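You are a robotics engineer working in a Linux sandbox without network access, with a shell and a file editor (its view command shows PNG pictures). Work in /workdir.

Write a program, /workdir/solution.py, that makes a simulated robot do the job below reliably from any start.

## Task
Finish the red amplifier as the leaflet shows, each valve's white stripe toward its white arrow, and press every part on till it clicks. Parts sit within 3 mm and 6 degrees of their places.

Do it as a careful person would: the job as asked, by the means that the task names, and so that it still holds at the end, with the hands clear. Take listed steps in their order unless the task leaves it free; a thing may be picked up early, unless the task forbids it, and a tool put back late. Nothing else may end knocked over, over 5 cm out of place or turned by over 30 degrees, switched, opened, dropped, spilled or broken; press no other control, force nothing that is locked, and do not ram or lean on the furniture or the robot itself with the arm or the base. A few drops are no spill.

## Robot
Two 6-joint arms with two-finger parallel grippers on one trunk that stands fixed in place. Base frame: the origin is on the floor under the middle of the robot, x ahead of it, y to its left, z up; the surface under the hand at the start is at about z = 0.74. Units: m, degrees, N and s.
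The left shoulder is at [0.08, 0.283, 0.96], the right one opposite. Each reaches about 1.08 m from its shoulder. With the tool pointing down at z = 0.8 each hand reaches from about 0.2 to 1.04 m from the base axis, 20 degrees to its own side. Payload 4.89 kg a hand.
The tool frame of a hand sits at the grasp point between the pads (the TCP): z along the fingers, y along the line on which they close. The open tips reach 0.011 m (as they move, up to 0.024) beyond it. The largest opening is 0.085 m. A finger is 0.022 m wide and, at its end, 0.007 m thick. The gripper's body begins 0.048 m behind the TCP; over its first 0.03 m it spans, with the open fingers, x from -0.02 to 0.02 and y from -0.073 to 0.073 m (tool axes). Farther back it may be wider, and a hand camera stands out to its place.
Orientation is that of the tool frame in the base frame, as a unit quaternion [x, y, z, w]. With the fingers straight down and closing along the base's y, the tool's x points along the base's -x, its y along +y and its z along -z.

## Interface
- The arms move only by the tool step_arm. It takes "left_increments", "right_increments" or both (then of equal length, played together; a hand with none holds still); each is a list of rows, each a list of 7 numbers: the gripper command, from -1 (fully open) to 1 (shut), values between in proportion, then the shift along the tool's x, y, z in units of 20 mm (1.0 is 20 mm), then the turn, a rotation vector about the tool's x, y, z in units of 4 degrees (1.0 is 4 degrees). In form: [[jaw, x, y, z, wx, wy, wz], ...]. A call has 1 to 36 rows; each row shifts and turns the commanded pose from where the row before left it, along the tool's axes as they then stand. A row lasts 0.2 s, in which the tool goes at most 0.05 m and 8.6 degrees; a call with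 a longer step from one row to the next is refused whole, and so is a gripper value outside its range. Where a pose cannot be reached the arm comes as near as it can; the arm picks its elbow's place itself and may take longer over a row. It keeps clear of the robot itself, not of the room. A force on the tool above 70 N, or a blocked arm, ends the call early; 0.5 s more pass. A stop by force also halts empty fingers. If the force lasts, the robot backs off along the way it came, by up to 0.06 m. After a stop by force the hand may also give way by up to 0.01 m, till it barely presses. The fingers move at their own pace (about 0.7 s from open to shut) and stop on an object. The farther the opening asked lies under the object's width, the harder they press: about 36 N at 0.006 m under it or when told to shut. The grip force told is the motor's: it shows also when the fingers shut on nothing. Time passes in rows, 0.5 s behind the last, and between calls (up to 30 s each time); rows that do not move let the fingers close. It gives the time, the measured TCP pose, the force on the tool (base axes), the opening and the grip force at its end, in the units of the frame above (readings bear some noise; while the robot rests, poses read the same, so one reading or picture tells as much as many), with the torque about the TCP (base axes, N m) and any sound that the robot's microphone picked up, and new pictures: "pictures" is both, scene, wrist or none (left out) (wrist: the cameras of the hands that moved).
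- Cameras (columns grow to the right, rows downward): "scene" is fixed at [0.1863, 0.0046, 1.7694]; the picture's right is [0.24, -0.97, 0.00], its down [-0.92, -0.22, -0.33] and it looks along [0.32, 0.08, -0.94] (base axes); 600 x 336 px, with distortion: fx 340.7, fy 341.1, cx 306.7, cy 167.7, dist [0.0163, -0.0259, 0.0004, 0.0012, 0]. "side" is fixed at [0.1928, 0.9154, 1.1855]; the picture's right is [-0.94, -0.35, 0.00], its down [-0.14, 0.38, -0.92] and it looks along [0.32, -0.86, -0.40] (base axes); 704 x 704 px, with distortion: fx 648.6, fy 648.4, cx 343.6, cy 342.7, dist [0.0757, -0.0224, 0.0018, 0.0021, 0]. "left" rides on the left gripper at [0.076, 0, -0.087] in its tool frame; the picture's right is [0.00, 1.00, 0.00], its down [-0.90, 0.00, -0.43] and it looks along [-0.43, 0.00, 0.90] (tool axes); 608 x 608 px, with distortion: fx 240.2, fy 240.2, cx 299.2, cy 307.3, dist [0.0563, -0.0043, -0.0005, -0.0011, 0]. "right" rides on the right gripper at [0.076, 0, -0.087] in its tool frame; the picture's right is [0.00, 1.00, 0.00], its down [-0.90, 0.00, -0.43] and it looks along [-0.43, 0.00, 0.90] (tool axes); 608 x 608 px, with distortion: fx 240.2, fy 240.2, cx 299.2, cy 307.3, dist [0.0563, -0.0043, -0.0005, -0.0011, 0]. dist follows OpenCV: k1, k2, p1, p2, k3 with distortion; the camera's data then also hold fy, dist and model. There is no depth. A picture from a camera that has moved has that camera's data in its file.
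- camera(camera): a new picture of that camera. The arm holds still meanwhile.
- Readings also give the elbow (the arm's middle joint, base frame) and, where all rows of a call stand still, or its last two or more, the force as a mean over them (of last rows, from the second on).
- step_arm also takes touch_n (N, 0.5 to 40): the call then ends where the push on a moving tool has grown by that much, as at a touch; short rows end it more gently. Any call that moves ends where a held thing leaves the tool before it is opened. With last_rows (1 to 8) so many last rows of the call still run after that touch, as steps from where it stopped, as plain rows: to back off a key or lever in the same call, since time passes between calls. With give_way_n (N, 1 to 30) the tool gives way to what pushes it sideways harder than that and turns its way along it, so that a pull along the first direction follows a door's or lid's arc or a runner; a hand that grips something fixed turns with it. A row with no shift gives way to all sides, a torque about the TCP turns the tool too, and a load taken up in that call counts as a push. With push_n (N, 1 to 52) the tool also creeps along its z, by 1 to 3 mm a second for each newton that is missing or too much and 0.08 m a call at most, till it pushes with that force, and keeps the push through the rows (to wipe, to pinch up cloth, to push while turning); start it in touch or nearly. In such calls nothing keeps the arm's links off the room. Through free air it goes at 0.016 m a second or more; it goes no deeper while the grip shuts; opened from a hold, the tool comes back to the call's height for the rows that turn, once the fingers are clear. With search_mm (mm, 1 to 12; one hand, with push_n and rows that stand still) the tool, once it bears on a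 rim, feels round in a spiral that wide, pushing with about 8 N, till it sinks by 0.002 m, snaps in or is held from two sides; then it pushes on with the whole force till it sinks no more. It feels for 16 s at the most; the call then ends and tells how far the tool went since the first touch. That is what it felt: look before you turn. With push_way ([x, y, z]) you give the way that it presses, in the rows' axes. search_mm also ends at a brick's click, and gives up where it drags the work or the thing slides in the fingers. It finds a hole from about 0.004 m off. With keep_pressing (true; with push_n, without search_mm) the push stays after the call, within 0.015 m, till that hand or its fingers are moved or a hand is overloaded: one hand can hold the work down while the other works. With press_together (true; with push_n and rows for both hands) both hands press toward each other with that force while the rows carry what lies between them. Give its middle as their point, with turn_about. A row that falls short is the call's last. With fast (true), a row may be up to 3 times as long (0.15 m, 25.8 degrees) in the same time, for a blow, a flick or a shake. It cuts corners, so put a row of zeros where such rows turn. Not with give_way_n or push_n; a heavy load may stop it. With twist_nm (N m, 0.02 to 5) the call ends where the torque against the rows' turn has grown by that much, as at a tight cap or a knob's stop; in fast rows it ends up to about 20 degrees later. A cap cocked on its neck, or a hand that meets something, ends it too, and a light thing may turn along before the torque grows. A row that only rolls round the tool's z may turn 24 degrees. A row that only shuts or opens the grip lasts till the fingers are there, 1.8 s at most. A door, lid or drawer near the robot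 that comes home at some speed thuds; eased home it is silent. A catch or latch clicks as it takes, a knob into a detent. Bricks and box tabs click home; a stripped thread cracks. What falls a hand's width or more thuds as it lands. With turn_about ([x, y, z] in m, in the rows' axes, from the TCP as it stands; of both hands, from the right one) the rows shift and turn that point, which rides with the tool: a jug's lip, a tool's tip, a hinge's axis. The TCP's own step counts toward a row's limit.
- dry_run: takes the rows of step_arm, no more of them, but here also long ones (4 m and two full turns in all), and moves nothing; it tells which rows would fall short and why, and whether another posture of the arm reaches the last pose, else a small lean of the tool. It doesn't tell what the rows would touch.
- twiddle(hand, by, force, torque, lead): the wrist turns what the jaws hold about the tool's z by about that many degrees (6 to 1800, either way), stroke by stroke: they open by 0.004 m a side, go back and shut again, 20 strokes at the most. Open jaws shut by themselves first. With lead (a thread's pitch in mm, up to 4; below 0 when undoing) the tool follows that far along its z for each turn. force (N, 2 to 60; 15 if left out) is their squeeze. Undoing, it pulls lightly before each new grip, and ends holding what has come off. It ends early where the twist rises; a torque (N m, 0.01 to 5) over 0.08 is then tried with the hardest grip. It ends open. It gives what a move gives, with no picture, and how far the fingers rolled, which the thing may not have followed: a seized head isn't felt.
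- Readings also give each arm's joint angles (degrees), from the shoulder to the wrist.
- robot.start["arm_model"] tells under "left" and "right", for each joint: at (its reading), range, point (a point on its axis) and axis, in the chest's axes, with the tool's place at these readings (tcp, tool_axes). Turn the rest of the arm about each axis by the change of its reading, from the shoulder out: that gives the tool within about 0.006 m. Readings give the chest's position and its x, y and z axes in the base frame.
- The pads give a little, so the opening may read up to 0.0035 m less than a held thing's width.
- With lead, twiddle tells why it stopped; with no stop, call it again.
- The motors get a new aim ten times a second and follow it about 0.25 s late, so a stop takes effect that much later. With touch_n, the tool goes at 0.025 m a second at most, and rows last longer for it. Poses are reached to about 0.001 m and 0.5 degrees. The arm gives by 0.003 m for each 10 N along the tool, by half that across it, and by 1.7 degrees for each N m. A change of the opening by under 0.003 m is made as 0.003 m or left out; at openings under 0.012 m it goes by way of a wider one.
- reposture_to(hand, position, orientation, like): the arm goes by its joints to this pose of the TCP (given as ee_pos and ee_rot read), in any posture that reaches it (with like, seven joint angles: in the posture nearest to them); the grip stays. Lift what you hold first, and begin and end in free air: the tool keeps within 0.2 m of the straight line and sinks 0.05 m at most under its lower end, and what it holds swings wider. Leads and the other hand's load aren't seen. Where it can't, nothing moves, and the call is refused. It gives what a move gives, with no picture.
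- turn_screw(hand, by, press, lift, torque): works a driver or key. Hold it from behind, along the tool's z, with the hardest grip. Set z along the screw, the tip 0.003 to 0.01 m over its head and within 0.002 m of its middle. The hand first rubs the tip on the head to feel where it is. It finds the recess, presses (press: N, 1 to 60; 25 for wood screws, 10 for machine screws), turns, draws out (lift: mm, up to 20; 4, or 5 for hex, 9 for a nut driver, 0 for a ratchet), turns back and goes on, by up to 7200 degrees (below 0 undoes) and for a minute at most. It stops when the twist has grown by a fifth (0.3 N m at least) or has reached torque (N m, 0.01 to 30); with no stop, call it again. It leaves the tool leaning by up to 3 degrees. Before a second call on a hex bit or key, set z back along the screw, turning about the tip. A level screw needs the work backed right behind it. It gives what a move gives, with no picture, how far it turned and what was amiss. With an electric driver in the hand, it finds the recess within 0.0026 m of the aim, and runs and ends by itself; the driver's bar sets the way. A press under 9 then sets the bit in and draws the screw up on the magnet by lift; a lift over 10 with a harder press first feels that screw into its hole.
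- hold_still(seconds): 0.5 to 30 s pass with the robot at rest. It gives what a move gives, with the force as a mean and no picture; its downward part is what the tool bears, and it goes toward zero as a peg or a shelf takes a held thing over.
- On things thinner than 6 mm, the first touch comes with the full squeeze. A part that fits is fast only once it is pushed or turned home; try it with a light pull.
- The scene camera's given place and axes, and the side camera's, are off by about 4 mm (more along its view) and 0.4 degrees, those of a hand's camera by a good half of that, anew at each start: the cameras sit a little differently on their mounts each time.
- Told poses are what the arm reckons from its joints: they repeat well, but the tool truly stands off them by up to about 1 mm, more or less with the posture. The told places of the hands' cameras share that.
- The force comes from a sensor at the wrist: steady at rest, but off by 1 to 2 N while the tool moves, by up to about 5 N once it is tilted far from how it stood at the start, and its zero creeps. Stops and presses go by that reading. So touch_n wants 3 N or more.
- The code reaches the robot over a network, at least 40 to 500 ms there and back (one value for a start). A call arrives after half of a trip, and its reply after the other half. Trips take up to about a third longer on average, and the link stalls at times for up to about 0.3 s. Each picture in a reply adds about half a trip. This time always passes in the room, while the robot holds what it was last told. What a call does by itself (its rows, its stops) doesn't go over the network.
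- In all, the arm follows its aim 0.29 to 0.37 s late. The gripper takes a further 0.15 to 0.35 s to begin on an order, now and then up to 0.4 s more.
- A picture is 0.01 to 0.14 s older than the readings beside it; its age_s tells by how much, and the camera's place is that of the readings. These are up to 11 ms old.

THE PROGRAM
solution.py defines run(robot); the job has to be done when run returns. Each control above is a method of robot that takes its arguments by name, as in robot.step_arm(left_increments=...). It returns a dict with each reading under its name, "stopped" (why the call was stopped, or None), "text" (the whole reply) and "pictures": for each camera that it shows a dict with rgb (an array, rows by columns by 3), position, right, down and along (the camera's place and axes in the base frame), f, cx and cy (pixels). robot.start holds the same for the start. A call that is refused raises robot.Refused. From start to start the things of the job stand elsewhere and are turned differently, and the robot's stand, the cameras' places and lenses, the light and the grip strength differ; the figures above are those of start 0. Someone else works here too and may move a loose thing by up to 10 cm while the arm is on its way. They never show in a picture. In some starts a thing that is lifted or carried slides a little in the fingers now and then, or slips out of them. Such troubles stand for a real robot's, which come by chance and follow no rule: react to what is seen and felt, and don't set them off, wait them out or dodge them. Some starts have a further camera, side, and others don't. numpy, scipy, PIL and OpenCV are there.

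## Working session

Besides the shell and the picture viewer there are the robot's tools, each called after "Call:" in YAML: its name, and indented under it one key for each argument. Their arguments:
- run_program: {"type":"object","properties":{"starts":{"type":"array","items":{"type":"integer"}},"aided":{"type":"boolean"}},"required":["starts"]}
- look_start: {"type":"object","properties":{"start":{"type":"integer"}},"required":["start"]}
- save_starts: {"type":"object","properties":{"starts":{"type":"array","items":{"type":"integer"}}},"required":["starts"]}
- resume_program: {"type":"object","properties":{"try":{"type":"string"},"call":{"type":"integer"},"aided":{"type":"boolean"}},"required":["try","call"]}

Start 0 reads:
time_s: 0.0
left_ee_pos: [0.6968, 0.3784, 1.0602]
left_ee_rot: [0.0, 1.0, 0.0, 0.0]
left_ft_force: [0.0, 0.0, 0.0]
left_wrist_torque: [0.0, 0.0, 0.0]
left_gripper_width: 0.0852
left_grasp_force: 0.1
left_joint angles: [-8.4, 18.7, 0.0, 80.1, 98.8, 90.0, -8.4]
left_elbow: [0.1961, 0.4331, 1.362]
right_ee_pos: [0.6449, -0.1999, 1.0829]
right_ee_rot: [0.0, 1.0, 0.0, 0.0]
right_ft_force: [0.0, 0.0, 0.0]
right_wrist_torque: [0.0, 0.0, 0.0]
right_gripper_width: 0.0852
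right_grasp_force: 0.0
right_joint angles: [8.3, 16.5, 0.0, 79.7, 96.3, 90.0, 8.2]
right_elbow: [0.178, -0.3962, 1.3669]
chest position: [0.0001, 0.0001, 0.9601]
chest axes: [[1.0, -0.0004, 0.0], [0.0004, 1.0, 0.0], [0.0, 0.0, 1.0]]
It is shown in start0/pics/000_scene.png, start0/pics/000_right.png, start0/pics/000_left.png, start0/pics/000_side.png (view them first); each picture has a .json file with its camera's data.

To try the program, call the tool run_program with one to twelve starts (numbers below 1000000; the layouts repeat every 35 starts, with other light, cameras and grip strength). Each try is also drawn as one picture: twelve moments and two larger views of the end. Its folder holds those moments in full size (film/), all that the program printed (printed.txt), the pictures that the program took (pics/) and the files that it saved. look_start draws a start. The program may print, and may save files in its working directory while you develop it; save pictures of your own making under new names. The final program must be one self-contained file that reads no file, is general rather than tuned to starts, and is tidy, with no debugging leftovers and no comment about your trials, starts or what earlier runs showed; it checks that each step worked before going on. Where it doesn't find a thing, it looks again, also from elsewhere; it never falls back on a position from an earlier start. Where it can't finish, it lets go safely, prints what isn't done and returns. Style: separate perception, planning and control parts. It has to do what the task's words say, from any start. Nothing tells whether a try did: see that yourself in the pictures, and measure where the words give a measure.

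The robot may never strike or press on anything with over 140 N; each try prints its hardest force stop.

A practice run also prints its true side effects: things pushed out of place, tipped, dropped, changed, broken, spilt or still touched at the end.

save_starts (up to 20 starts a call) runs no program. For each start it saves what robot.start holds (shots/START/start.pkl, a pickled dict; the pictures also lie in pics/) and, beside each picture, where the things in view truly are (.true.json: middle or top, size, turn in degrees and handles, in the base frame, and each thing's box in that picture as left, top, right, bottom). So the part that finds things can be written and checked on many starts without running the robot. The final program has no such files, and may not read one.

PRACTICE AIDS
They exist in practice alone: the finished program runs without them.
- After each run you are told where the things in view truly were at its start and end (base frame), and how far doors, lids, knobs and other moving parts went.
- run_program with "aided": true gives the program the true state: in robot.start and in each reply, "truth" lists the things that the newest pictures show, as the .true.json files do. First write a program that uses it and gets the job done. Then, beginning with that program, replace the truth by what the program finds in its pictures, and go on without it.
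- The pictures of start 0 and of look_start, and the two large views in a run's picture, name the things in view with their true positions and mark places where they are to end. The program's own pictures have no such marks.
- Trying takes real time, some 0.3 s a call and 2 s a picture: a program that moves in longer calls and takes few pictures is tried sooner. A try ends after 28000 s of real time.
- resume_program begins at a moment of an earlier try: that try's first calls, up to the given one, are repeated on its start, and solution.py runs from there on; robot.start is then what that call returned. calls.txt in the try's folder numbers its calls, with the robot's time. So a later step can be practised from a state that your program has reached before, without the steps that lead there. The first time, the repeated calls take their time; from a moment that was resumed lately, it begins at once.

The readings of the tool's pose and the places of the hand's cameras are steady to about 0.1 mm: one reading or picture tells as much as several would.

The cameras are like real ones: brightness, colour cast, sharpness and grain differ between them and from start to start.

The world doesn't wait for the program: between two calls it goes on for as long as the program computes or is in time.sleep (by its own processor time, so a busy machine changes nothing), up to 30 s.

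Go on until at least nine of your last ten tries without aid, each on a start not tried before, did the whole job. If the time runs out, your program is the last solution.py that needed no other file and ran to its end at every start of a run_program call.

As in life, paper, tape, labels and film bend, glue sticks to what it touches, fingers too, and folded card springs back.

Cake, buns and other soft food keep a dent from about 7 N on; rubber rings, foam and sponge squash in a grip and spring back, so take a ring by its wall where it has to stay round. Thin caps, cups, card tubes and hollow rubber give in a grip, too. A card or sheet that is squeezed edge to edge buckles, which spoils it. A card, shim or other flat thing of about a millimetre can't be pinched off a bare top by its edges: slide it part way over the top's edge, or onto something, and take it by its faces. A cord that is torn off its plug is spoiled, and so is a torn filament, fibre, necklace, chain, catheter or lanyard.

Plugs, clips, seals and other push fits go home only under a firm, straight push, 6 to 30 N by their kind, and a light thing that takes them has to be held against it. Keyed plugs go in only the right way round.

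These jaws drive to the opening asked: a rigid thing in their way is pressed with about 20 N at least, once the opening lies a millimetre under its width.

```bash
cd /workdir; ls -laR . | head -50; cat start0/pics/*.json; nproc; free -g; python3 -V
```

```text
.:
total 16
drwxr-xr-x  4 agent agent 4096 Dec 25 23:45 .
drwxr-xr-x 22 root  root  4096 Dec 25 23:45 ..
drwxr-xr-x  2 agent agent 4096 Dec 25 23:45 pics
drwxr-xr-x  3 agent agent 4096 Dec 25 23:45 start0

./pics:
total 8
drwxr-xr-x 2 agent agent 4096 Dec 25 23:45 .
drwxr-xr-x 4 agent agent 4096 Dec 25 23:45 ..

./start0:
total 12
drwxr-xr-x 3 agent agent 4096 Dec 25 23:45 .
drwxr-xr-x 4 agent agent 4096 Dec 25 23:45 ..
drwxr-xr-x 2 agent agent 4096 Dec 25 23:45 pics

./start0/pics:
total 1988
drwxr-xr-x 2 agent agent   4096 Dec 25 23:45 .
drwxr-xr-x 3 agent agent   4096 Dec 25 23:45 ..
-rw-r--r-- 1 agent agent    277 Jan  1  1970 000_left.json
-rw-r--r-- 1 agent agent 471379 Jan  1  1970 000_left.png
-rw-r--r-- 1 agent agent    277 Jan  1  1970 000_right.json
-rw-r--r-- 1 agent agent 477052 Jan  1  1970 000_right.png
-rw-r--r-- 1 agent agent    274 Jan  1  1970 000_scene.json
-rw-r--r-- 1 agent agent 307390 Jan  1  1970 000_scene.png
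-rw-r--r-- 1 agent agent    276 Jan  1  1970 000_side.json
-rw-r--r-- 1 agent agent 741387 Jan  1  1970 000_side.png
{"position": [0.6211, 0.3783, 1.1471], "right": [-0.0007, 1.0, -0.0015], "down": [0.9032, 0.0013, 0.4292], "along": [0.4292, -0.0011, -0.9032], "f": 240.2, "cx": 299.2, "cy": 307.3, "fy": 240.2, "dist": [0.0563, -0.0043, -0.0005, -0.0011, 0], "model": "radial", "age_s": 0.036}{"position": [0.5691, -0.2001, 1.1703], "right": [-0.001, 1.0, -0.0009], "down": [0.9024, 0.0013, 0.4309], "along": [0.4309, -0.0004, -0.9024], "f": 240.2, "cx": 299.2, "cy": 307.3, "fy": 240.2, "dist": [0.0563, -0.0043, -0.0005, -0.0011, 0], "model": "radial", "age_s": 0.029}{"position": [0.1863, 0.0046, 1.7694], "right": [0.2358, -0.9718, 0.0], "down": [-0.9176, -0.2226, -0.3293], "along": [0.32, 0.0776, -0.9442], "f": 340.7, "cx": 306.7, "cy": 167.7, "fy": 341.1, "dist": [0.0163, -0.0259, 0.0004, 0.0012, 0], "model": "radial", "age_s": 0.098}{"position": [0.1928, 0.9154, 1.1855], "right": [-0.9357, -0.3528, 0.0], "down": [-0.1419, 0.3765, -0.9155], "along": [0.323, -0.8566, -0.4023], "f": 648.6, "cx": 343.6, "cy": 342.7, "fy": 648.4, "dist": [0.0757, -0.0224, 0.0018, 0.0021, 0], "model": "radial", "age_s": 0.043}2
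               total        used        free      shared  buff/cache   available
Mem:               3           0           3           0           0           3
Swap:              0           0           0
Python 3.13.15
```

View /workdir/start0/pics/000_scene.png

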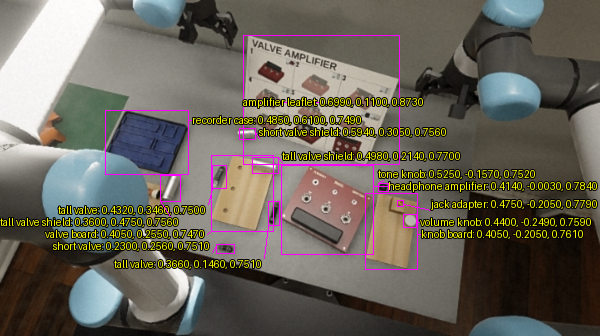

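View /workdir/start0/pics/000_right.png

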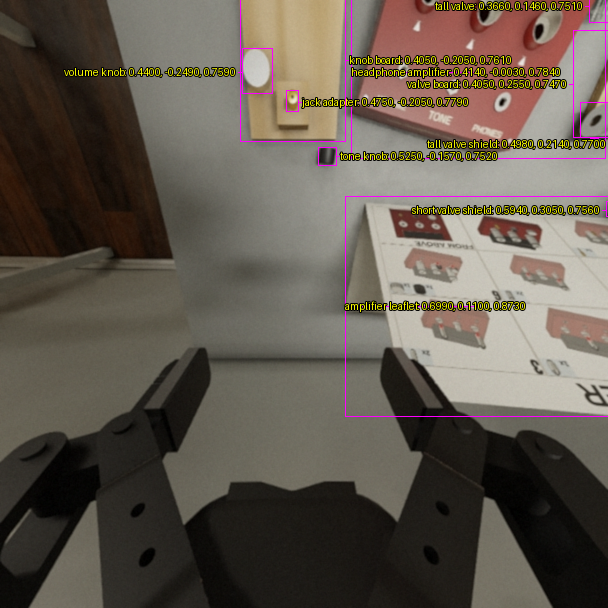

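View /workdir/start0/pics/000_left.png

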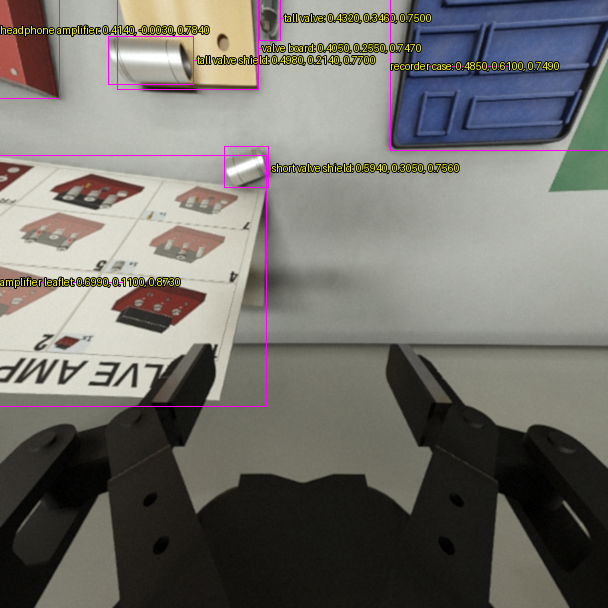

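View /workdir/start0/pics/000_side.png

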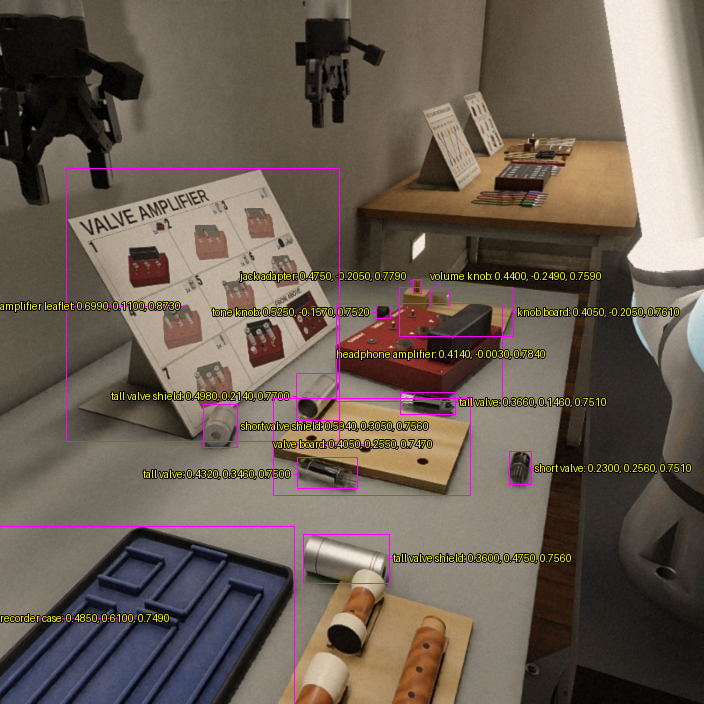

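Call:
save_starts:
  starts: [0,1,2,3,4,5,6,7,8,9,10,11,12,13,14,15,16,17,18,19]

```text
shots/0: start.pkl, pics/000_scene.true.json, pics/000_right.true.json, pics/000_left.true.json, pics/000_side.true.json
shots/1: start.pkl, pics/000_scene.true.json, pics/000_right.true.json, pics/000_left.true.json, pics/000_side.true.json
shots/2: start.pkl, pics/000_scene.true.json, pics/000_right.true.json, pics/000_left.true.json, pics/000_side.true.json
shots/3: start.pkl, pics/000_scene.true.json, pics/000_right.true.json, pics/000_left.true.json, pics/000_side.true.json
shots/4: start.pkl, pics/000_scene.true.json, pics/000_right.true.json, pics/000_left.true.json, pics/000_side.true.json
shots/5: start.pkl, pics/000_scene.true.json, pics/000_right.true.json, pics/000_left.true.json, pics/000_side.true.json
shots/6: start.pkl, pics/000_scene.true.json, pics/000_right.true.json, pics/000_left.true.json, pics/000_side.true.json
shots/7: start.pkl, pics/000_scene.true.json, pics/000_right.true.json, pics/000_left.true.json, pics/000_side.true.json
shots/8: start.pkl, pics/000_scene.true.json, pics/000_right.true.json, pics/000_left.true.json, pics/000_side.true.json
shots/9: start.pkl, pics/000_scene.true.json, pics/000_right.true.json, pics/000_left.true.json, pics/000_side.true.json
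shots/10: start.pkl, pics/000_scene.true.json, pics/000_right.true.json, pics/000_left.true.json, pics/000_side.true.json
shots/11: start.pkl, pics/000_scene.true.json, pics/000_right.true.json, pics/000_left.true.json, pics/000_side.true.json
shots/12: start.pkl, pics/000_scene.true.json, pics/000_right.true.json, pics/000_left.true.json, pics/000_side.true.json
shots/13: start.pkl, pics/000_scene.true.json, pics/000_right.true.json, pics/000_left.true.json, pics/000_side.true.json
shots/14: start.pkl, pics/000_scene.true.json, pics/000_right.true.json, pics/000_left.true.json, pics/000_side.true.json
shots/15: start.pkl, pics/000_scene.true.json, pics/000_right.true.json, pics/000_left.true.json, pics/000_side.true.json
shots/16: start.pkl, pics/000_scene.true.json, pics/000_right.true.json, pics/000_left.true.json, pics/000_side.true.json
shots/17: start.pkl, pics/000_scene.true.json, pics/000_right.true.json, pics/000_left.true.json, pics/000_side.true.json
shots/18: start.pkl, pics/000_scene.true.json, pics/000_right.true.json, pics/000_left.true.json, pics/000_side.true.json
shots/19: start.pkl, pics/000_scene.true.json, pics/000_right.true.json, pics/000_left.true.json, pics/000_side.true.json
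```

```bash
cd /workdir; ls -R shots | head -40; cat shots/0/pics/*scene*.true.json; pip list 2>/dev/null
```

```text
shots:
0
1
10
11
12
13
14
15
16
17
18
19
2
3
4
5
6
7
8
9

shots/0:
pics
start.pkl

shots/0/pics:
000_left.json
000_left.png
000_left.true.json
000_right.json
000_right.png
000_right.true.json
000_scene.json
000_scene.png
000_scene.true.json
000_side.json
000_side.png
000_side.true.json

{"time_s": 0.0, "things": [{"name": "headphone amplifier", "centre": [0.414, -0.003, 0.784], "size": [0.21, 0.18, 0.088], "yaw": 76.0, "tilt": 0, "foot_top_z": [0.74, 0.828], "box": [281, 165, 373, 254]}, {"name": "short valve", "centre": [0.23, 0.256, 0.751], "size": [0.021, 0.021, 0.049], "yaw": 0.0, "tilt": 90, "foot_top_z": [0.736, 0.765], "box": [216, 244, 234, 253]}, {"name": "tall valve", "centre": [0.366, 0.146, 0.751], "size": [0.021, 0.021, 0.071], "yaw": -90.0, "tilt": 90, "foot_top_z": [0.736, 0.765], "box": [268, 201, 279, 225]}, {"name": "tall valve", "centre": [0.432, 0.346, 0.75], "size": [0.021, 0.021, 0.071], "yaw": -7.0, "tilt": 90, "foot_top_z": [0.74, 0.761], "box": [212, 165, 226, 188]}, {"name": "short valve shield", "centre": [0.594, 0.305, 0.756], "size": [0.032, 0.032, 0.05], "yaw": -162.0, "tilt": 90, "foot_top_z": [0.735, 0.777], "box": [239, 128, 255, 139]}, {"name": "tall valve shield", "centre": [0.36, 0.475, 0.756], "size": [0.032, 0.032, 0.072], "yaw": 89.0, "tilt": 90, "foot_top_z": [0.736, 0.775], "box": [160, 175, 180, 201]}, {"name": "tall valve shield", "centre": [0.498, 0.214, 0.77], "size": [0.032, 0.032, 0.072], "yaw": -178.0, "tilt": 91, "foot_top_z": [0.75, 0.79], "box": [252, 157, 278, 173]}, {"name": "volume knob", "centre": [0.44, -0.249, 0.759], "size": [0.034, 0.034, 0.018], "yaw": -54.0, "tilt": 0, "foot_top_z": [0.75, 0.768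], "box": [403, 214, 416, 227]}, {"name": "tone knob", "centre": [0.525, -0.157, 0.752], "size": [0.024, 0.024, 0.018], "yaw": 85.0, "tilt": 90, "foot_top_z": [0.737, 0.766], "box": [378, 183, 388, 191]}, {"name": "jack adapter", "centre": [0.475, -0.205, 0.779], "size": [0.013, 0.013, 0.054], "yaw": -90.0, "tilt": 0, "foot_top_z": [0.752, 0.806], "box": [397, 200, 403, 206]}, {"name": "amplifier leaflet", "centre": [0.699, 0.11, 0.873], "size": [0.42, 0.193, 0.265], "yaw": -95.0, "tilt": 0, "foot_top_z": [0.74, 1.005], "box": [243, 35, 399, 164]}, {"name": "knob board", "centre": [0.405, -0.205, 0.761], "size": [0.12, 0.2, 0.042], "yaw": -90.0, "tilt": 0, "foot_top_z": [0.74, 0.782], "box": [365, 193, 417, 269]}, {"name": "recorder case", "centre": [0.485, 0.61, 0.749], "size": [0.22, 0.175, 0.019], "yaw": -90.0, "tilt": 0, "foot_top_z": [0.74, 0.759], "box": [105, 110, 188, 174]}, {"name": "valve board", "centre": [0.405, 0.255, 0.747], "size": [0.14, 0.21, 0.014], "yaw": -90.0, "tilt": 0, "foot_top_z": [0.74, 0.754], "box": [211, 155, 273, 231]}]}
```

Call:
save_starts:
  starts: [20,21,22,23,24,25,26,27,28,29,30,31,32,33,34]

```text
shots/20: start.pkl, pics/000_scene.true.json, pics/000_right.true.json, pics/000_left.true.json, pics/000_side.true.json
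shots/21: start.pkl, pics/000_scene.true.json, pics/000_right.true.json, pics/000_left.true.json, pics/000_side.true.json
shots/22: start.pkl, pics/000_scene.true.json, pics/000_right.true.json, pics/000_left.true.json, pics/000_side.true.json
shots/23: start.pkl, pics/000_scene.true.json, pics/000_right.true.json, pics/000_left.true.json, pics/000_side.true.json
shots/24: start.pkl, pics/000_scene.true.json, pics/000_right.true.json, pics/000_left.true.json, pics/000_side.true.json
shots/25: start.pkl, pics/000_scene.true.json, pics/000_right.true.json, pics/000_left.true.json, pics/000_side.true.json
shots/26: start.pkl, pics/000_scene.true.json, pics/000_right.true.json, pics/000_left.true.json, pics/000_side.true.json
shots/27: start.pkl, pics/000_scene.true.json, pics/000_right.true.json, pics/000_left.true.json, pics/000_side.true.json
shots/28: start.pkl, pics/000_scene.true.json, pics/000_right.true.json, pics/000_left.true.json, pics/000_side.true.json
shots/29: start.pkl, pics/000_scene.true.json, pics/000_right.true.json, pics/000_left.true.json, pics/000_side.true.json
shots/30: start.pkl, pics/000_scene.true.json, pics/000_right.true.json, pics/000_left.true.json, pics/000_side.true.json
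shots/31: start.pkl, pics/000_scene.true.json, pics/000_right.true.json, pics/000_left.true.json, pics/000_side.true.json
shots/32: start.pkl, pics/000_scene.true.json, pics/000_right.true.json, pics/000_left.true.json, pics/000_side.true.json
shots/33: start.pkl, pics/000_scene.true.json, pics/000_right.true.json, pics/000_left.true.json, pics/000_side.true.json
shots/34: start.pkl, pics/000_scene.true.json, pics/000_right.true.json, pics/000_left.true.json, pics/000_side.true.json
```

```bash
cd /workdir; python3 -c "
import pickle,numpy as np,cv2,scipy
print(np.__version__,cv2.__version__,scipy.__version__)
s=pickle.load(open('shots/0/start.pkl','rb'))
for k,v in s.items():
    if k=='pictures':
        for n,p in v.items(): print(n,{a:(b if a!='rgb' else b.shape) for a,b in p.items()})
    else: print(k,repr(v))
"; python3 -c "import matplotlib; print(matplotlib.__version__)"; python3 -c "import mujoco"; python3 -c "import torch"; which gcc cc
```

```text
2.3.5 4.12.0 1.16.1
stopped None
text 'time_s: 0.0\nleft_ee_pos: [0.6968, 0.3784, 1.0602]\nleft_ee_rot: [0.0, 1.0, 0.0, 0.0]\nleft_ft_force: [0.0, 0.0, 0.0]\nleft_wrist_torque: [0.0, 0.0, 0.0]\nleft_gripper_width: 0.0852\nleft_grasp_force: 0.1\nleft_joint angles: [-8.4, 18.7, 0.0, 80.1, 98.8, 90.0, -8.4]\nleft_elbow: [0.1961, 0.4331, 1.362]\nright_ee_pos: [0.6449, -0.1999, 1.0829]\nright_ee_rot: [0.0, 1.0, 0.0, 0.0]\nright_ft_force: [0.0, 0.0, 0.0]\nright_wrist_torque: [0.0, 0.0, 0.0]\nright_gripper_width: 0.0852\nright_grasp_force: 0.0\nright_joint angles: [8.3, 16.5, 0.0, 79.7, 96.3, 90.0, 8.2]\nright_elbow: [0.178, -0.3962, 1.3669]\nchest position: [0.0001, 0.0001, 0.9601]\nchest axes: [[1.0, -0.0004, 0.0], [0.0004, 1.0, 0.0], [0.0, 0.0, 1.0]]'
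time_s 0.0
left_ee_pos [0.6968, 0.3784, 1.0602]
left_ee_rot [0.0, 1.0, 0.0, 0.0]
left_ft_force [0.0, 0.0, 0.0]
left_wrist_torque [0.0, 0.0, 0.0]
left_gripper_width 0.0852
left_grasp_force 0.1
left_joint angles [-8.4, 18.7, 0.0, 80.1, 98.8, 90.0, -8.4]
left_elbow [0.1961, 0.4331, 1.362]
right_ee_pos [0.6449, -0.1999, 1.0829]
right_ee_rot [0.0, 1.0, 0.0, 0.0]
right_ft_force [0.0, 0.0, 0.0]
right_wrist_torque [0.0, 0.0, 0.0]
right_gripper_width 0.0852
right_grasp_force 0.0
right_joint angles [8.3, 16.5, 0.0, 79.7, 96.3, 90.0, 8.2]
right_elbow [0.178, -0.3962, 1.3669]
chest position [0.0001, 0.0001, 0.9601]
chest axes [[1.0, -0.0004, 0.0], [0.0004, 1.0, 0.0], [0.0, 0.0, 1.0]]
scene {'position': array([0.1863, 0.0046, 1.7694]), 'right': array([ 0.2358, -0.9718,  0.    ]), 'down': array([-0.9176, -0.2226, -0.3293]), 'along': array([ 0.32  ,  0.0776, -0.9442]), 'f': 340.7, 'cx': 306.7, 'cy': 167.7, 'fy': 341.1, 'dist': array([ 0.0163, -0.0259,  0.0004,  0.0012,  0.    ]), 'model': 'radial', 'age_s': 0.098, 'rgb': (336, 600, 3)}
right {'position': array([ 0.5691, -0.2001,  1.1703]), 'right': array([-1.e-03,  1.e+00, -9.e-04]), 'down': array([0.9024, 0.0013, 0.4309]), 'along': array([ 4.309e-01, -4.000e-04, -9.024e-01]), 'f': 240.2, 'cx': 299.2, 'cy': 307.3, 'fy': 240.2, 'dist': array([ 0.0563, -0.0043, -0.0005, -0.0011,  0.    ]), 'model': 'radial', 'age_s': 0.029, 'rgb': (608, 608, 3)}
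left {'position': array([0.6211, 0.3783, 1.1471]), 'right': array([-7.0e-04,  1.0e+00, -1.5e-03]), 'down': array([0.9032, 0.0013, 0.4292]), 'along': array([ 0.4292, -0.0011, -0.9032]), 'f': 240.2, 'cx': 299.2, 'cy': 307.3, 'fy': 240.2, 'dist': array([ 0.0563, -0.0043, -0.0005, -0.0011,  0.    ]), 'model': 'radial', 'age_s': 0.036, 'rgb': (608, 608, 3)}
side {'position': array([0.1928, 0.9154, 1.1855]), 'right': array([-0.9357, -0.3528,  0.    ]), 'down': array([-0.1419,  0.3765, -0.9155]), 'along': array([ 0.323 , -0.8566, -0.4023]), 'f': 648.6, 'cx': 343.6, 'cy': 342.7, 'fy': 648.4, 'dist': array([ 0.0757, -0.0224,  0.0018,  0.0021,  0.    ]), 'model': 'radial', 'age_s': 0.043, 'rgb': (704, 704, 3)}
arm_model {'left': {'at': [-8.41, 18.74, 0.0, 80.09, 98.77, 89.98, -8.37], 'range': [[-170.0, 170.0], [-95.0, 112.0], [0.0, 0.0], [2.0, 164.0], [-66.0, 273.0], [-170.0, 170.0], [-175.0, 175.0]], 'point': [[0.06, 0.42, 0.0], [0.0802, 0.2835, 0.0], [0.0802, 0.2835, 0.0], [0.1961, 0.433, 0.4025], [0.5793, 0.4897, 0.3423], [0.5978, 0.364, 0.3423], [0.6967, 0.3786, 0.2423]], 'axis': [[0.0, 0.0, -1.0], [-0.1462, 0.9893, 0.0], [0.0, 0.0, 0.0], [-0.1462, 0.9893, 0.0], [0.1462, -0.9893, 0.0], [0.9893, 0.1462, -0.0009], [0.0009, 0.0004, 1.0]], 'slides': [False, False, False, False, False, False, False], 'tcp': [0.6966, 0.3786, 0.1002], 'tool_axes': [[-1.0, -0.0006, 0.0009], [-0.0006, 1.0, -0.0004], [-0.0009, -0.0004, -1.0]]}, 'right': {'at': [8.28, 16.51, 0.0, 79.73, 96.28, 90.01, 8.24], 'range': [[-170.0, 170.0], [-95.0, 112.0], [0.0, 0.0], [2.0, 164.0], [-66.0, 273.0], [-170.0, 170.0], [-175.0, 175.0]], 'point': [[0.06, -0.42, 0.0], [0.0401, -0.2834, 0.0], [0.0401, -0.2834, 0.0], [0.1785, -0.3957, 0.4075], [0.5642, -0.3396, 0.3648], [0.5459, -0.2139, 0.3648], [0.6449, -0.1995, 0.2649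]], 'axis': [[0.0, 0.0, 1.0], [-0.144, 0.9896, 0.0], [0.0, 0.0, 0.0], [-0.144, 0.9896, 0.0], [0.144, -0.9896, 0.0], [-0.9896, -0.144, -0.0007], [0.0007, -0.0002, -1.0]], 'slides': [False, False, False, False, False, False, False], 'tcp': [0.645, -0.1995, 0.1229], 'tool_axes': [[-1.0, -0.0007, -0.0007], [-0.0007, 1.0, -0.0002], [0.0007, -0.0002, -1.0]]}}Traceback (most recent call last):
  File "<string>", line 1, in <module>
    import matplotlib; print(matplotlib.__version__)
    ^^^^^^^^^^^^^^^^^
ModuleNotFoundError: No module named 'matplotlib'
Traceback (most recent call last):
  File "<string>", line 1, in <module>
    import torch
ModuleNotFoundError: No module named 'torch'
which: no gcc in (/usr/local/sbin:/usr/local/bin:/usr/sbin:/usr/bin:/sbin:/bin)
which: no cc in (/usr/local/sbin:/usr/local/bin:/usr/sbin:/usr/bin:/sbin:/bin)
```

```bash
cd /workdir; cat > summ.py <<'E'
import json,glob,pickle
for s in range(35):
    T={}
    for f in sorted(glob.glob(f'shots/{s}/pics/*.true.json')):
        for t in json.load(open(f))['things']:
            T[(t['name'],tuple(t['centre']))]=t
    st=pickle.load(open(f'shots/{s}/start.pkl','rb'))
    print('==',s,list(st['pictures']),st['left_ee_pos'],st['right_ee_pos'],st['chest position'])
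    if s<6:
      for k,t in sorted(T.items()):
        print('  ',t['name'],t['centre'],t['size'],t['yaw'],t['tilt'],{a:b for a,b in t.items() if a not in('name','centre','size','yaw','tilt','box','foot_top_z')})
E
python3 summ.py
python3 -c "
import cv2,numpy as np
for g in range(3):
    ims=[cv2.imread(f'shots/{s}/pics/000_scene.png') for s in range(g*12,min(35,g*12+12))]
    print([i.shape for i in ims])
    ims=[cv2.resize(i,(600,336)) for i in ims]
    while len(ims)<12: ims.append(ims[0]*0)
    cv2.imwrite(f'/tmp/m{g}.png',np.vstack([np.hstack(ims[r*3:r*3+3]) for r in range(4)]))
"
```

```text
== 0 ['scene', 'right', 'left', 'side'] [0.6968, 0.3784, 1.0602] [0.6449, -0.1999, 1.0829] [0.0001, 0.0001, 0.9601]
   amplifier leaflet [0.699, 0.11, 0.873] [0.42, 0.193, 0.265] -95.0 0 {}
   headphone amplifier [0.414, -0.003, 0.784] [0.21, 0.18, 0.088] 76.0 0 {}
   jack adapter [0.475, -0.205, 0.779] [0.013, 0.013, 0.054] -90.0 0 {}
   knob board [0.405, -0.205, 0.761] [0.12, 0.2, 0.042] -90.0 0 {}
   recorder case [0.485, 0.61, 0.749] [0.22, 0.175, 0.019] -90.0 0 {}
   short valve [0.23, 0.256, 0.751] [0.021, 0.021, 0.049] 0.0 90 {}
   short valve shield [0.594, 0.305, 0.756] [0.032, 0.032, 0.05] -162.0 90 {}
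   tall valve [0.366, 0.146, 0.751] [0.021, 0.021, 0.071] -90.0 90 {}
   tall valve [0.432, 0.346, 0.75] [0.021, 0.021, 0.071] -7.0 90 {}
   tall valve shield [0.36, 0.475, 0.756] [0.032, 0.032, 0.072] 89.0 90 {}
   tall valve shield [0.498, 0.214, 0.77] [0.032, 0.032, 0.072] -178.0 91 {}
   tone knob [0.525, -0.157, 0.752] [0.024, 0.024, 0.018] 85.0 90 {}
   valve board [0.405, 0.255, 0.747] [0.14, 0.21, 0.014] -90.0 0 {}
   volume knob [0.44, -0.249, 0.759] [0.034, 0.034, 0.018] -54.0 0 {}
== 1 ['scene', 'right', 'left', 'side'] [0.6687, 0.3296, 1.0985] [0.5428, -0.1394, 1.0056] [0.0, 0.0, 0.96]
   amplifier leaflet [0.706, -0.051, 0.873] [0.42, 0.193, 0.265] -77.0 0 {}
   headphone amplifier [0.36, -0.032, 0.784] [0.21, 0.18, 0.088] -4.0 0 {}
   jack adapter [0.489, -0.253, 0.779] [0.013, 0.013, 0.054] -90.0 0 {}
   knob board [0.419, -0.254, 0.761] [0.12, 0.2, 0.042] -90.0 0 {}
   short valve [0.285, 0.214, 0.75] [0.021, 0.021, 0.049] -94.0 90 {}
   short valve shield [0.474, 0.289, 0.765] [0.032, 0.032, 0.05] 59.0 115 {}
   tall valve [0.404, 0.29, 0.75] [0.021, 0.021, 0.071] 81.0 90 {}
   tall valve [0.527, 0.204, 0.75] [0.021, 0.021, 0.071] 6.0 90 {}
   tall valve shield [0.257, 0.144, 0.756] [0.032, 0.032, 0.072] 167.0 90 {}
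   tall valve shield [0.405, 0.242, 0.77] [0.032, 0.032, 0.072] 31.0 90 {}
   tone knob [0.361, -0.328, 0.749] [0.024, 0.024, 0.018] -53.0 0 {}
   volume knob [0.475, -0.202, 0.759] [0.034, 0.034, 0.018] 77.0 0 {}
== 2 ['scene', 'right', 'left', 'side'] [0.6327, 0.4619, 1.0649] [0.5338, -0.1721, 1.0679] [0.0001, 0.0001, 0.9601]
   amplifier leaflet [0.759, -0.027, 0.873] [0.42, 0.193, 0.265] -101.0 0 {}
   headphone amplifier [0.398, -0.024, 0.784] [0.21, 0.18, 0.088] 27.0 0 {}
   jack adapter [0.524, -0.277, 0.779] [0.013, 0.013, 0.054] -95.0 0 {}
   knob board [0.454, -0.272, 0.761] [0.12, 0.2, 0.042] -95.0 0 {}
   recorder case [0.535, 0.56, 0.749] [0.22, 0.175, 0.019] -90.0 0 {}
   recorder foot joint [0.38, 0.48, 0.762] [0.062, 0.029, 0.029] -90.0 3 {}
   recorder head joint [0.38, 0.597, 0.763] [0.115, 0.03, 0.03] -90.0 2 {}
   recorder rest [0.35, 0.555, 0.746] [0.23, 0.12, 0.012] -90.0 0 {}
   short valve [0.492, 0.293, 0.75] [0.021, 0.021, 0.049] 65.0 90 {}
   short valve shield [0.256, 0.243, 0.756] [0.032, 0.032, 0.05] 17.0 90 {}
   tall valve [0.391, 0.294, 0.75] [0.021, 0.021, 0.071] 171.0 90 {}
   tall valve [0.525, 0.24, 0.782] [0.021, 0.021, 0.071] -90.0 0 {}
   tall valve shield [0.46, 0.227, 0.77] [0.032, 0.032, 0.072] 54.0 90 {}
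   tall valve shield [0.544, 0.194, 0.77] [0.032, 0.032, 0.072] 175.0 90 {}
   tone knob [0.326, -0.324, 0.752] [0.024, 0.024, 0.018] -67.0 90 {}
   volume knob [0.365, -0.255, 0.759] [0.034, 0.034, 0.018] -89.0 0 {}
== 3 ['scene', 'right', 'left', 'side'] [0.5554, 0.2866, 1.0498] [0.617, -0.1553, 1.0741] [-0.0, -0.0001, 0.96]
   amplifier leaflet [0.905, -0.095, 0.873] [0.42, 0.193, 0.265] -82.0 0 {}
   headphone amplifier [0.583, -0.017, 0.784] [0.21, 0.18, 0.088] -173.0 0 {}
   jack adapter [0.594, -0.256, 0.779] [0.013, 0.013, 0.054] -63.0 0 {}
   knob board [0.532, -0.288, 0.761] [0.12, 0.2, 0.042] -63.0 0 {}
   recorder case [0.635, 0.56, 0.749] [0.22, 0.175, 0.019] -90.0 0 {}
   recorder foot joint [0.48, 0.48, 0.762] [0.062, 0.029, 0.029] -90.0 3 {}
   recorder middle joint [0.417, 0.555, 0.76] [0.17, 0.024, 0.024] -90.0 4 {}
   short valve [0.556, 0.288, 0.75] [0.021, 0.021, 0.049] 81.0 90 {}
   short valve shield [0.605, 0.297, 0.762] [0.032, 0.032, 0.05] 113.0 106 {}
   tall valve [0.48, 0.117, 0.75] [0.021, 0.021, 0.071] -4.0 90 {}
   tall valve [0.688, 0.142, 0.75] [0.021, 0.021, 0.071] 6.0 90 {}
   tall valve shield [0.474, 0.237, 0.77] [0.032, 0.032, 0.072] 116.0 91 {}
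   tall valve shield [0.591, 0.121, 0.766] [0.032, 0.032, 0.072] -138.0 73 {}
   tone knob [0.643, -0.255, 0.749] [0.024, 0.024, 0.018] -110.0 0 {}
   valve board [0.555, 0.205, 0.747] [0.14, 0.21, 0.014] -90.0 0 {}
   volume knob [0.515, -0.294, 0.759] [0.034, 0.034, 0.018] 131.0 0 {}
== 4 ['scene', 'right', 'left', 'side'] [0.577, 0.1559, 1.033] [0.6688, -0.3822, 1.0555] [0.0, 0.0001, 0.9599]
   amplifier leaflet [0.894, -0.098, 0.873] [0.42, 0.193, 0.265] -95.0 0 {}
   headphone amplifier [0.49, -0.125, 0.784] [0.21, 0.18, 0.088] -163.0 0 {}
   jack adapter [0.613, -0.352, 0.779] [0.013, 0.013, 0.054] -100.0 0 {}
   knob board [0.544, -0.34, 0.761] [0.12, 0.2, 0.042] -100.0 0 {}
   recorder case [0.635, 0.46, 0.749] [0.22, 0.175, 0.019] -90.0 0 {}
   recorder foot joint [0.479, 0.38, 0.762] [0.062, 0.029, 0.029] -90.0 3 {}
   recorder rest [0.45, 0.455, 0.746] [0.23, 0.12, 0.012] -90.0 0 {}
   short valve [0.555, 0.14, 0.771] [0.021, 0.021, 0.049] -90.0 0 {}
   short valve shield [0.566, 0.04, 0.77] [0.032, 0.032, 0.05] 49.0 91 {}
   tall valve [0.436, 0.132, 0.75] [0.021, 0.021, 0.071] 179.0 90 {}
   tall valve [0.6, 0.188, 0.75] [0.021, 0.021, 0.071] -2.0 90 {}
   tall valve shield [0.597, 0.115, 0.77] [0.032, 0.032, 0.072] -153.0 90 {}
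   tall valve shield [0.635, 0.044, 0.77] [0.032, 0.032, 0.072] 115.0 90 {}
   tone knob [0.512, -0.358, 0.759] [0.024, 0.024, 0.018] 28.0 0 {}
   valve board [0.555, 0.105, 0.747] [0.14, 0.21, 0.014] -90.0 0 {}
   volume knob [0.666, -0.305, 0.754] [0.034, 0.034, 0.018] -35.0 20 {}
== 5 ['scene', 'right', 'left', 'side'] [0.6813, 0.3473, 1.0092] [0.5495, -0.1118, 1.1075] [-0.0001, 0.0001, 0.9601]
   amplifier leaflet [0.819, 0.025, 0.873] [0.42, 0.193, 0.265] -97.0 0 {}
   headphone amplifier [0.48, -0.043, 0.784] [0.21, 0.18, 0.088] -122.0 0 {}
   jack adapter [0.551, -0.262, 0.779] [0.013, 0.013, 0.054] -90.0 0 {}
   knob board [0.481, -0.262, 0.761] [0.12, 0.2, 0.042] -90.0 0 {}
   recorder case [0.585, 0.56, 0.749] [0.22, 0.175, 0.019] -90.0 0 {}
   recorder foot joint [0.429, 0.48, 0.762] [0.062, 0.029, 0.029] -90.0 3 {}
   recorder head joint [0.429, 0.597, 0.763] [0.115, 0.03, 0.03] -90.0 2 {}
   short valve [0.415, 0.103, 0.751] [0.021, 0.021, 0.049] -129.0 90 {}
   short valve shield [0.553, 0.243, 0.77] [0.032, 0.032, 0.05] -165.0 90 {}
   tall valve [0.442, 0.291, 0.775] [0.021, 0.021, 0.071] -178.0 0 {}
   tall valve [0.585, 0.113, 0.75] [0.021, 0.021, 0.071] -87.0 90 {}
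   tall valve shield [0.369, 0.184, 0.756] [0.032, 0.032, 0.072] -173.0 90 {}
   tall valve shield [0.478, 0.348, 0.756] [0.032, 0.032, 0.072] -72.0 90 {}
   tone knob [0.432, -0.217, 0.759] [0.024, 0.024, 0.018] -169.0 0 {}
   valve board [0.505, 0.205, 0.747] [0.14, 0.21, 0.014] -90.0 0 {}
   volume knob [0.51, -0.332, 0.755] [0.034, 0.034, 0.018] -174.0 24 {}
== 6 ['scene', 'right', 'left', 'side'] [0.6576, 0.3249, 1.0971] [0.5272, -0.1912, 1.0433] [-0.0001, -0.0001, 0.9598]
== 7 ['scene', 'right', 'left', 'side'] [0.6586, 0.3506, 1.017] [0.5379, -0.1569, 1.0416] [0.0, -0.0002, 0.9601]
== 8 ['scene', 'right', 'left', 'side'] [0.54, 0.3744, 1.064] [0.5346, -0.1673, 1.0442] [-0.0, -0.0, 0.96]
== 9 ['scene', 'right', 'left', 'side'] [0.5871, 0.2879, 1.0082] [0.5846, -0.1614, 1.0117] [0.0, -0.0002, 0.9601]
== 10 ['scene', 'right', 'left', 'side'] [0.5182, 0.2136, 1.0169] [0.5347, -0.1665, 1.1027] [-0.0001, 0.0, 0.96]
== 11 ['scene', 'right', 'left', 'side'] [0.5359, 0.1637, 1.1034] [0.5275, -0.1884, 1.0019] [0.0002, 0.0, 0.9598]
== 12 ['scene', 'right', 'left', 'side'] [0.5208, 0.3444, 1.0024] [0.5528, -0.0935, 1.0529] [0.0001, -0.0001, 0.9602]
== 13 ['scene', 'right', 'left', 'side'] [0.667, 0.2407, 1.0069] [0.5668, -0.2567, 1.0969] [0.0, 0.0001, 0.9601]
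== 14 ['scene', 'right', 'left', 'side'] [0.6291, 0.3176, 1.1002] [0.5984, -0.1223, 1.0737] [0.0, 0.0001, 0.96]
== 15 ['scene', 'right', 'left', 'side'] [0.6154, 0.3616, 1.0098] [0.5318, -0.1765, 1.0991] [-0.0001, -0.0001, 0.9601]
== 16 ['scene', 'right', 'left', 'side'] [0.6002, 0.377, 1.0082] [0.5372, -0.1616, 1.0674] [-0.0, -0.0, 0.9599]
== 17 ['scene', 'right', 'left', 'side'] [0.6179, 0.2734, 1.0819] [0.5319, -0.176, 1.0879] [0.0001, 0.0001, 0.9602]
== 18 ['scene', 'right', 'left', 'side'] [0.5295, 0.1838, 1.0204] [0.6464, -0.3074, 1.0052] [-0.0001, 0.0, 0.96]
== 19 ['scene', 'right', 'left', 'side'] [0.6296, 0.3083, 1.0876] [0.5517, -0.0947, 1.0567] [-0.0, -0.0001, 0.9599]
== 20 ['scene', 'right', 'left', 'side'] [0.5923, 0.5328, 1.0902] [0.5515, -0.099, 1.0543] [0.0001, -0.0, 0.96]
== 21 ['scene', 'right', 'left', 'side'] [0.5733, 0.3012, 1.0383] [0.5504, -0.1065, 1.0574] [0.0001, -0.0, 0.96]
== 22 ['scene', 'right', 'left', 'side'] [0.5498, 0.1096, 1.1091] [0.6297, -0.407, 1.009] [-0.0, -0.0, 0.96]
== 23 ['scene', 'right', 'left', 'side'] [0.63, 0.1785, 1.0379] [0.5501, -0.2432, 1.0656] [0.0, 0.0, 0.9599]
== 24 ['scene', 'right', 'left', 'side'] [0.5475, 0.3556, 1.0556] [0.6602, -0.2681, 1.0542] [0.0001, -0.0001, 0.96]
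== 25 ['scene', 'right', 'left', 'side'] [0.5463, 0.1261, 1.0835] [0.5556, -0.4092, 1.0853] [-0.0001, 0.0001, 0.9601]
== 26 ['scene', 'right', 'left', 'side'] [0.5152, 0.407, 1.0556] [0.5575, -0.0531, 1.0226] [0.0, -0.0, 0.96]
== 27 ['scene', 'right', 'left', 'side'] [0.5964, 0.3395, 1.0931] [0.6447, -0.1366, 1.0351] [-0.0, 0.0002, 0.96]
== 28 ['scene', 'right', 'left', 'side'] [0.6355, 0.3412, 1.0972] [0.6559, -0.2563, 1.0822] [0.0, 0.0001, 0.9601]
== 29 ['scene', 'right', 'left', 'side'] [0.5993, 0.3749, 1.0497] [0.554, -0.236, 1.0903] [-0.0001, -0.0, 0.9598]
== 30 ['scene', 'right', 'left', 'side'] [0.5877, 0.3558, 1.0081] [0.5483, -0.1166, 1.0447] [-0.0, -0.0, 0.9598]
== 31 ['scene', 'right', 'left', 'side'] [0.5731, 0.3663, 1.0526] [0.5548, -0.0824, 1.007] [0.0001, 0.0001, 0.9601]
== 32 ['scene', 'right', 'left', 'side'] [0.5255, 0.1951, 1.0726] [0.6625, -0.3276, 1.0148] [0.0, -0.0, 0.96]
== 33 ['scene', 'right', 'left', 'side'] [0.4207, 0.4298, 1.0717] [0.5579, -0.0536, 1.0533] [-0.0001, -0.0001, 0.9599]
== 34 ['scene', 'right', 'left', 'side'] [0.484, 0.2833, 1.1018] [0.638, -0.1694, 1.0179] [0.0001, 0.0003, 0.9599]
[(336, 600, 3), (336, 600, 3), (336, 600, 3), (336, 600, 3), (336, 600, 3), (336, 600, 3), (336, 600, 3), (336, 600, 3), (336, 600, 3), (336, 600, 3), (336, 600, 3), (336, 600, 3)]
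[(336, 600, 3), (336, 600, 3), (336, 600, 3), (336, 600, 3), (336, 600, 3), (336, 600, 3), (336, 600, 3), (336, 600, 3), (336, 600, 3), (336, 600, 3), (336, 600, 3), (336, 600, 3)]
[(336, 600, 3), (336, 600, 3), (336, 600, 3), (336, 600, 3), (336, 600, 3), (336, 600, 3), (336, 600, 3), (336, 600, 3), (336, 600, 3), (336, 600, 3), (336, 600, 3)]
```

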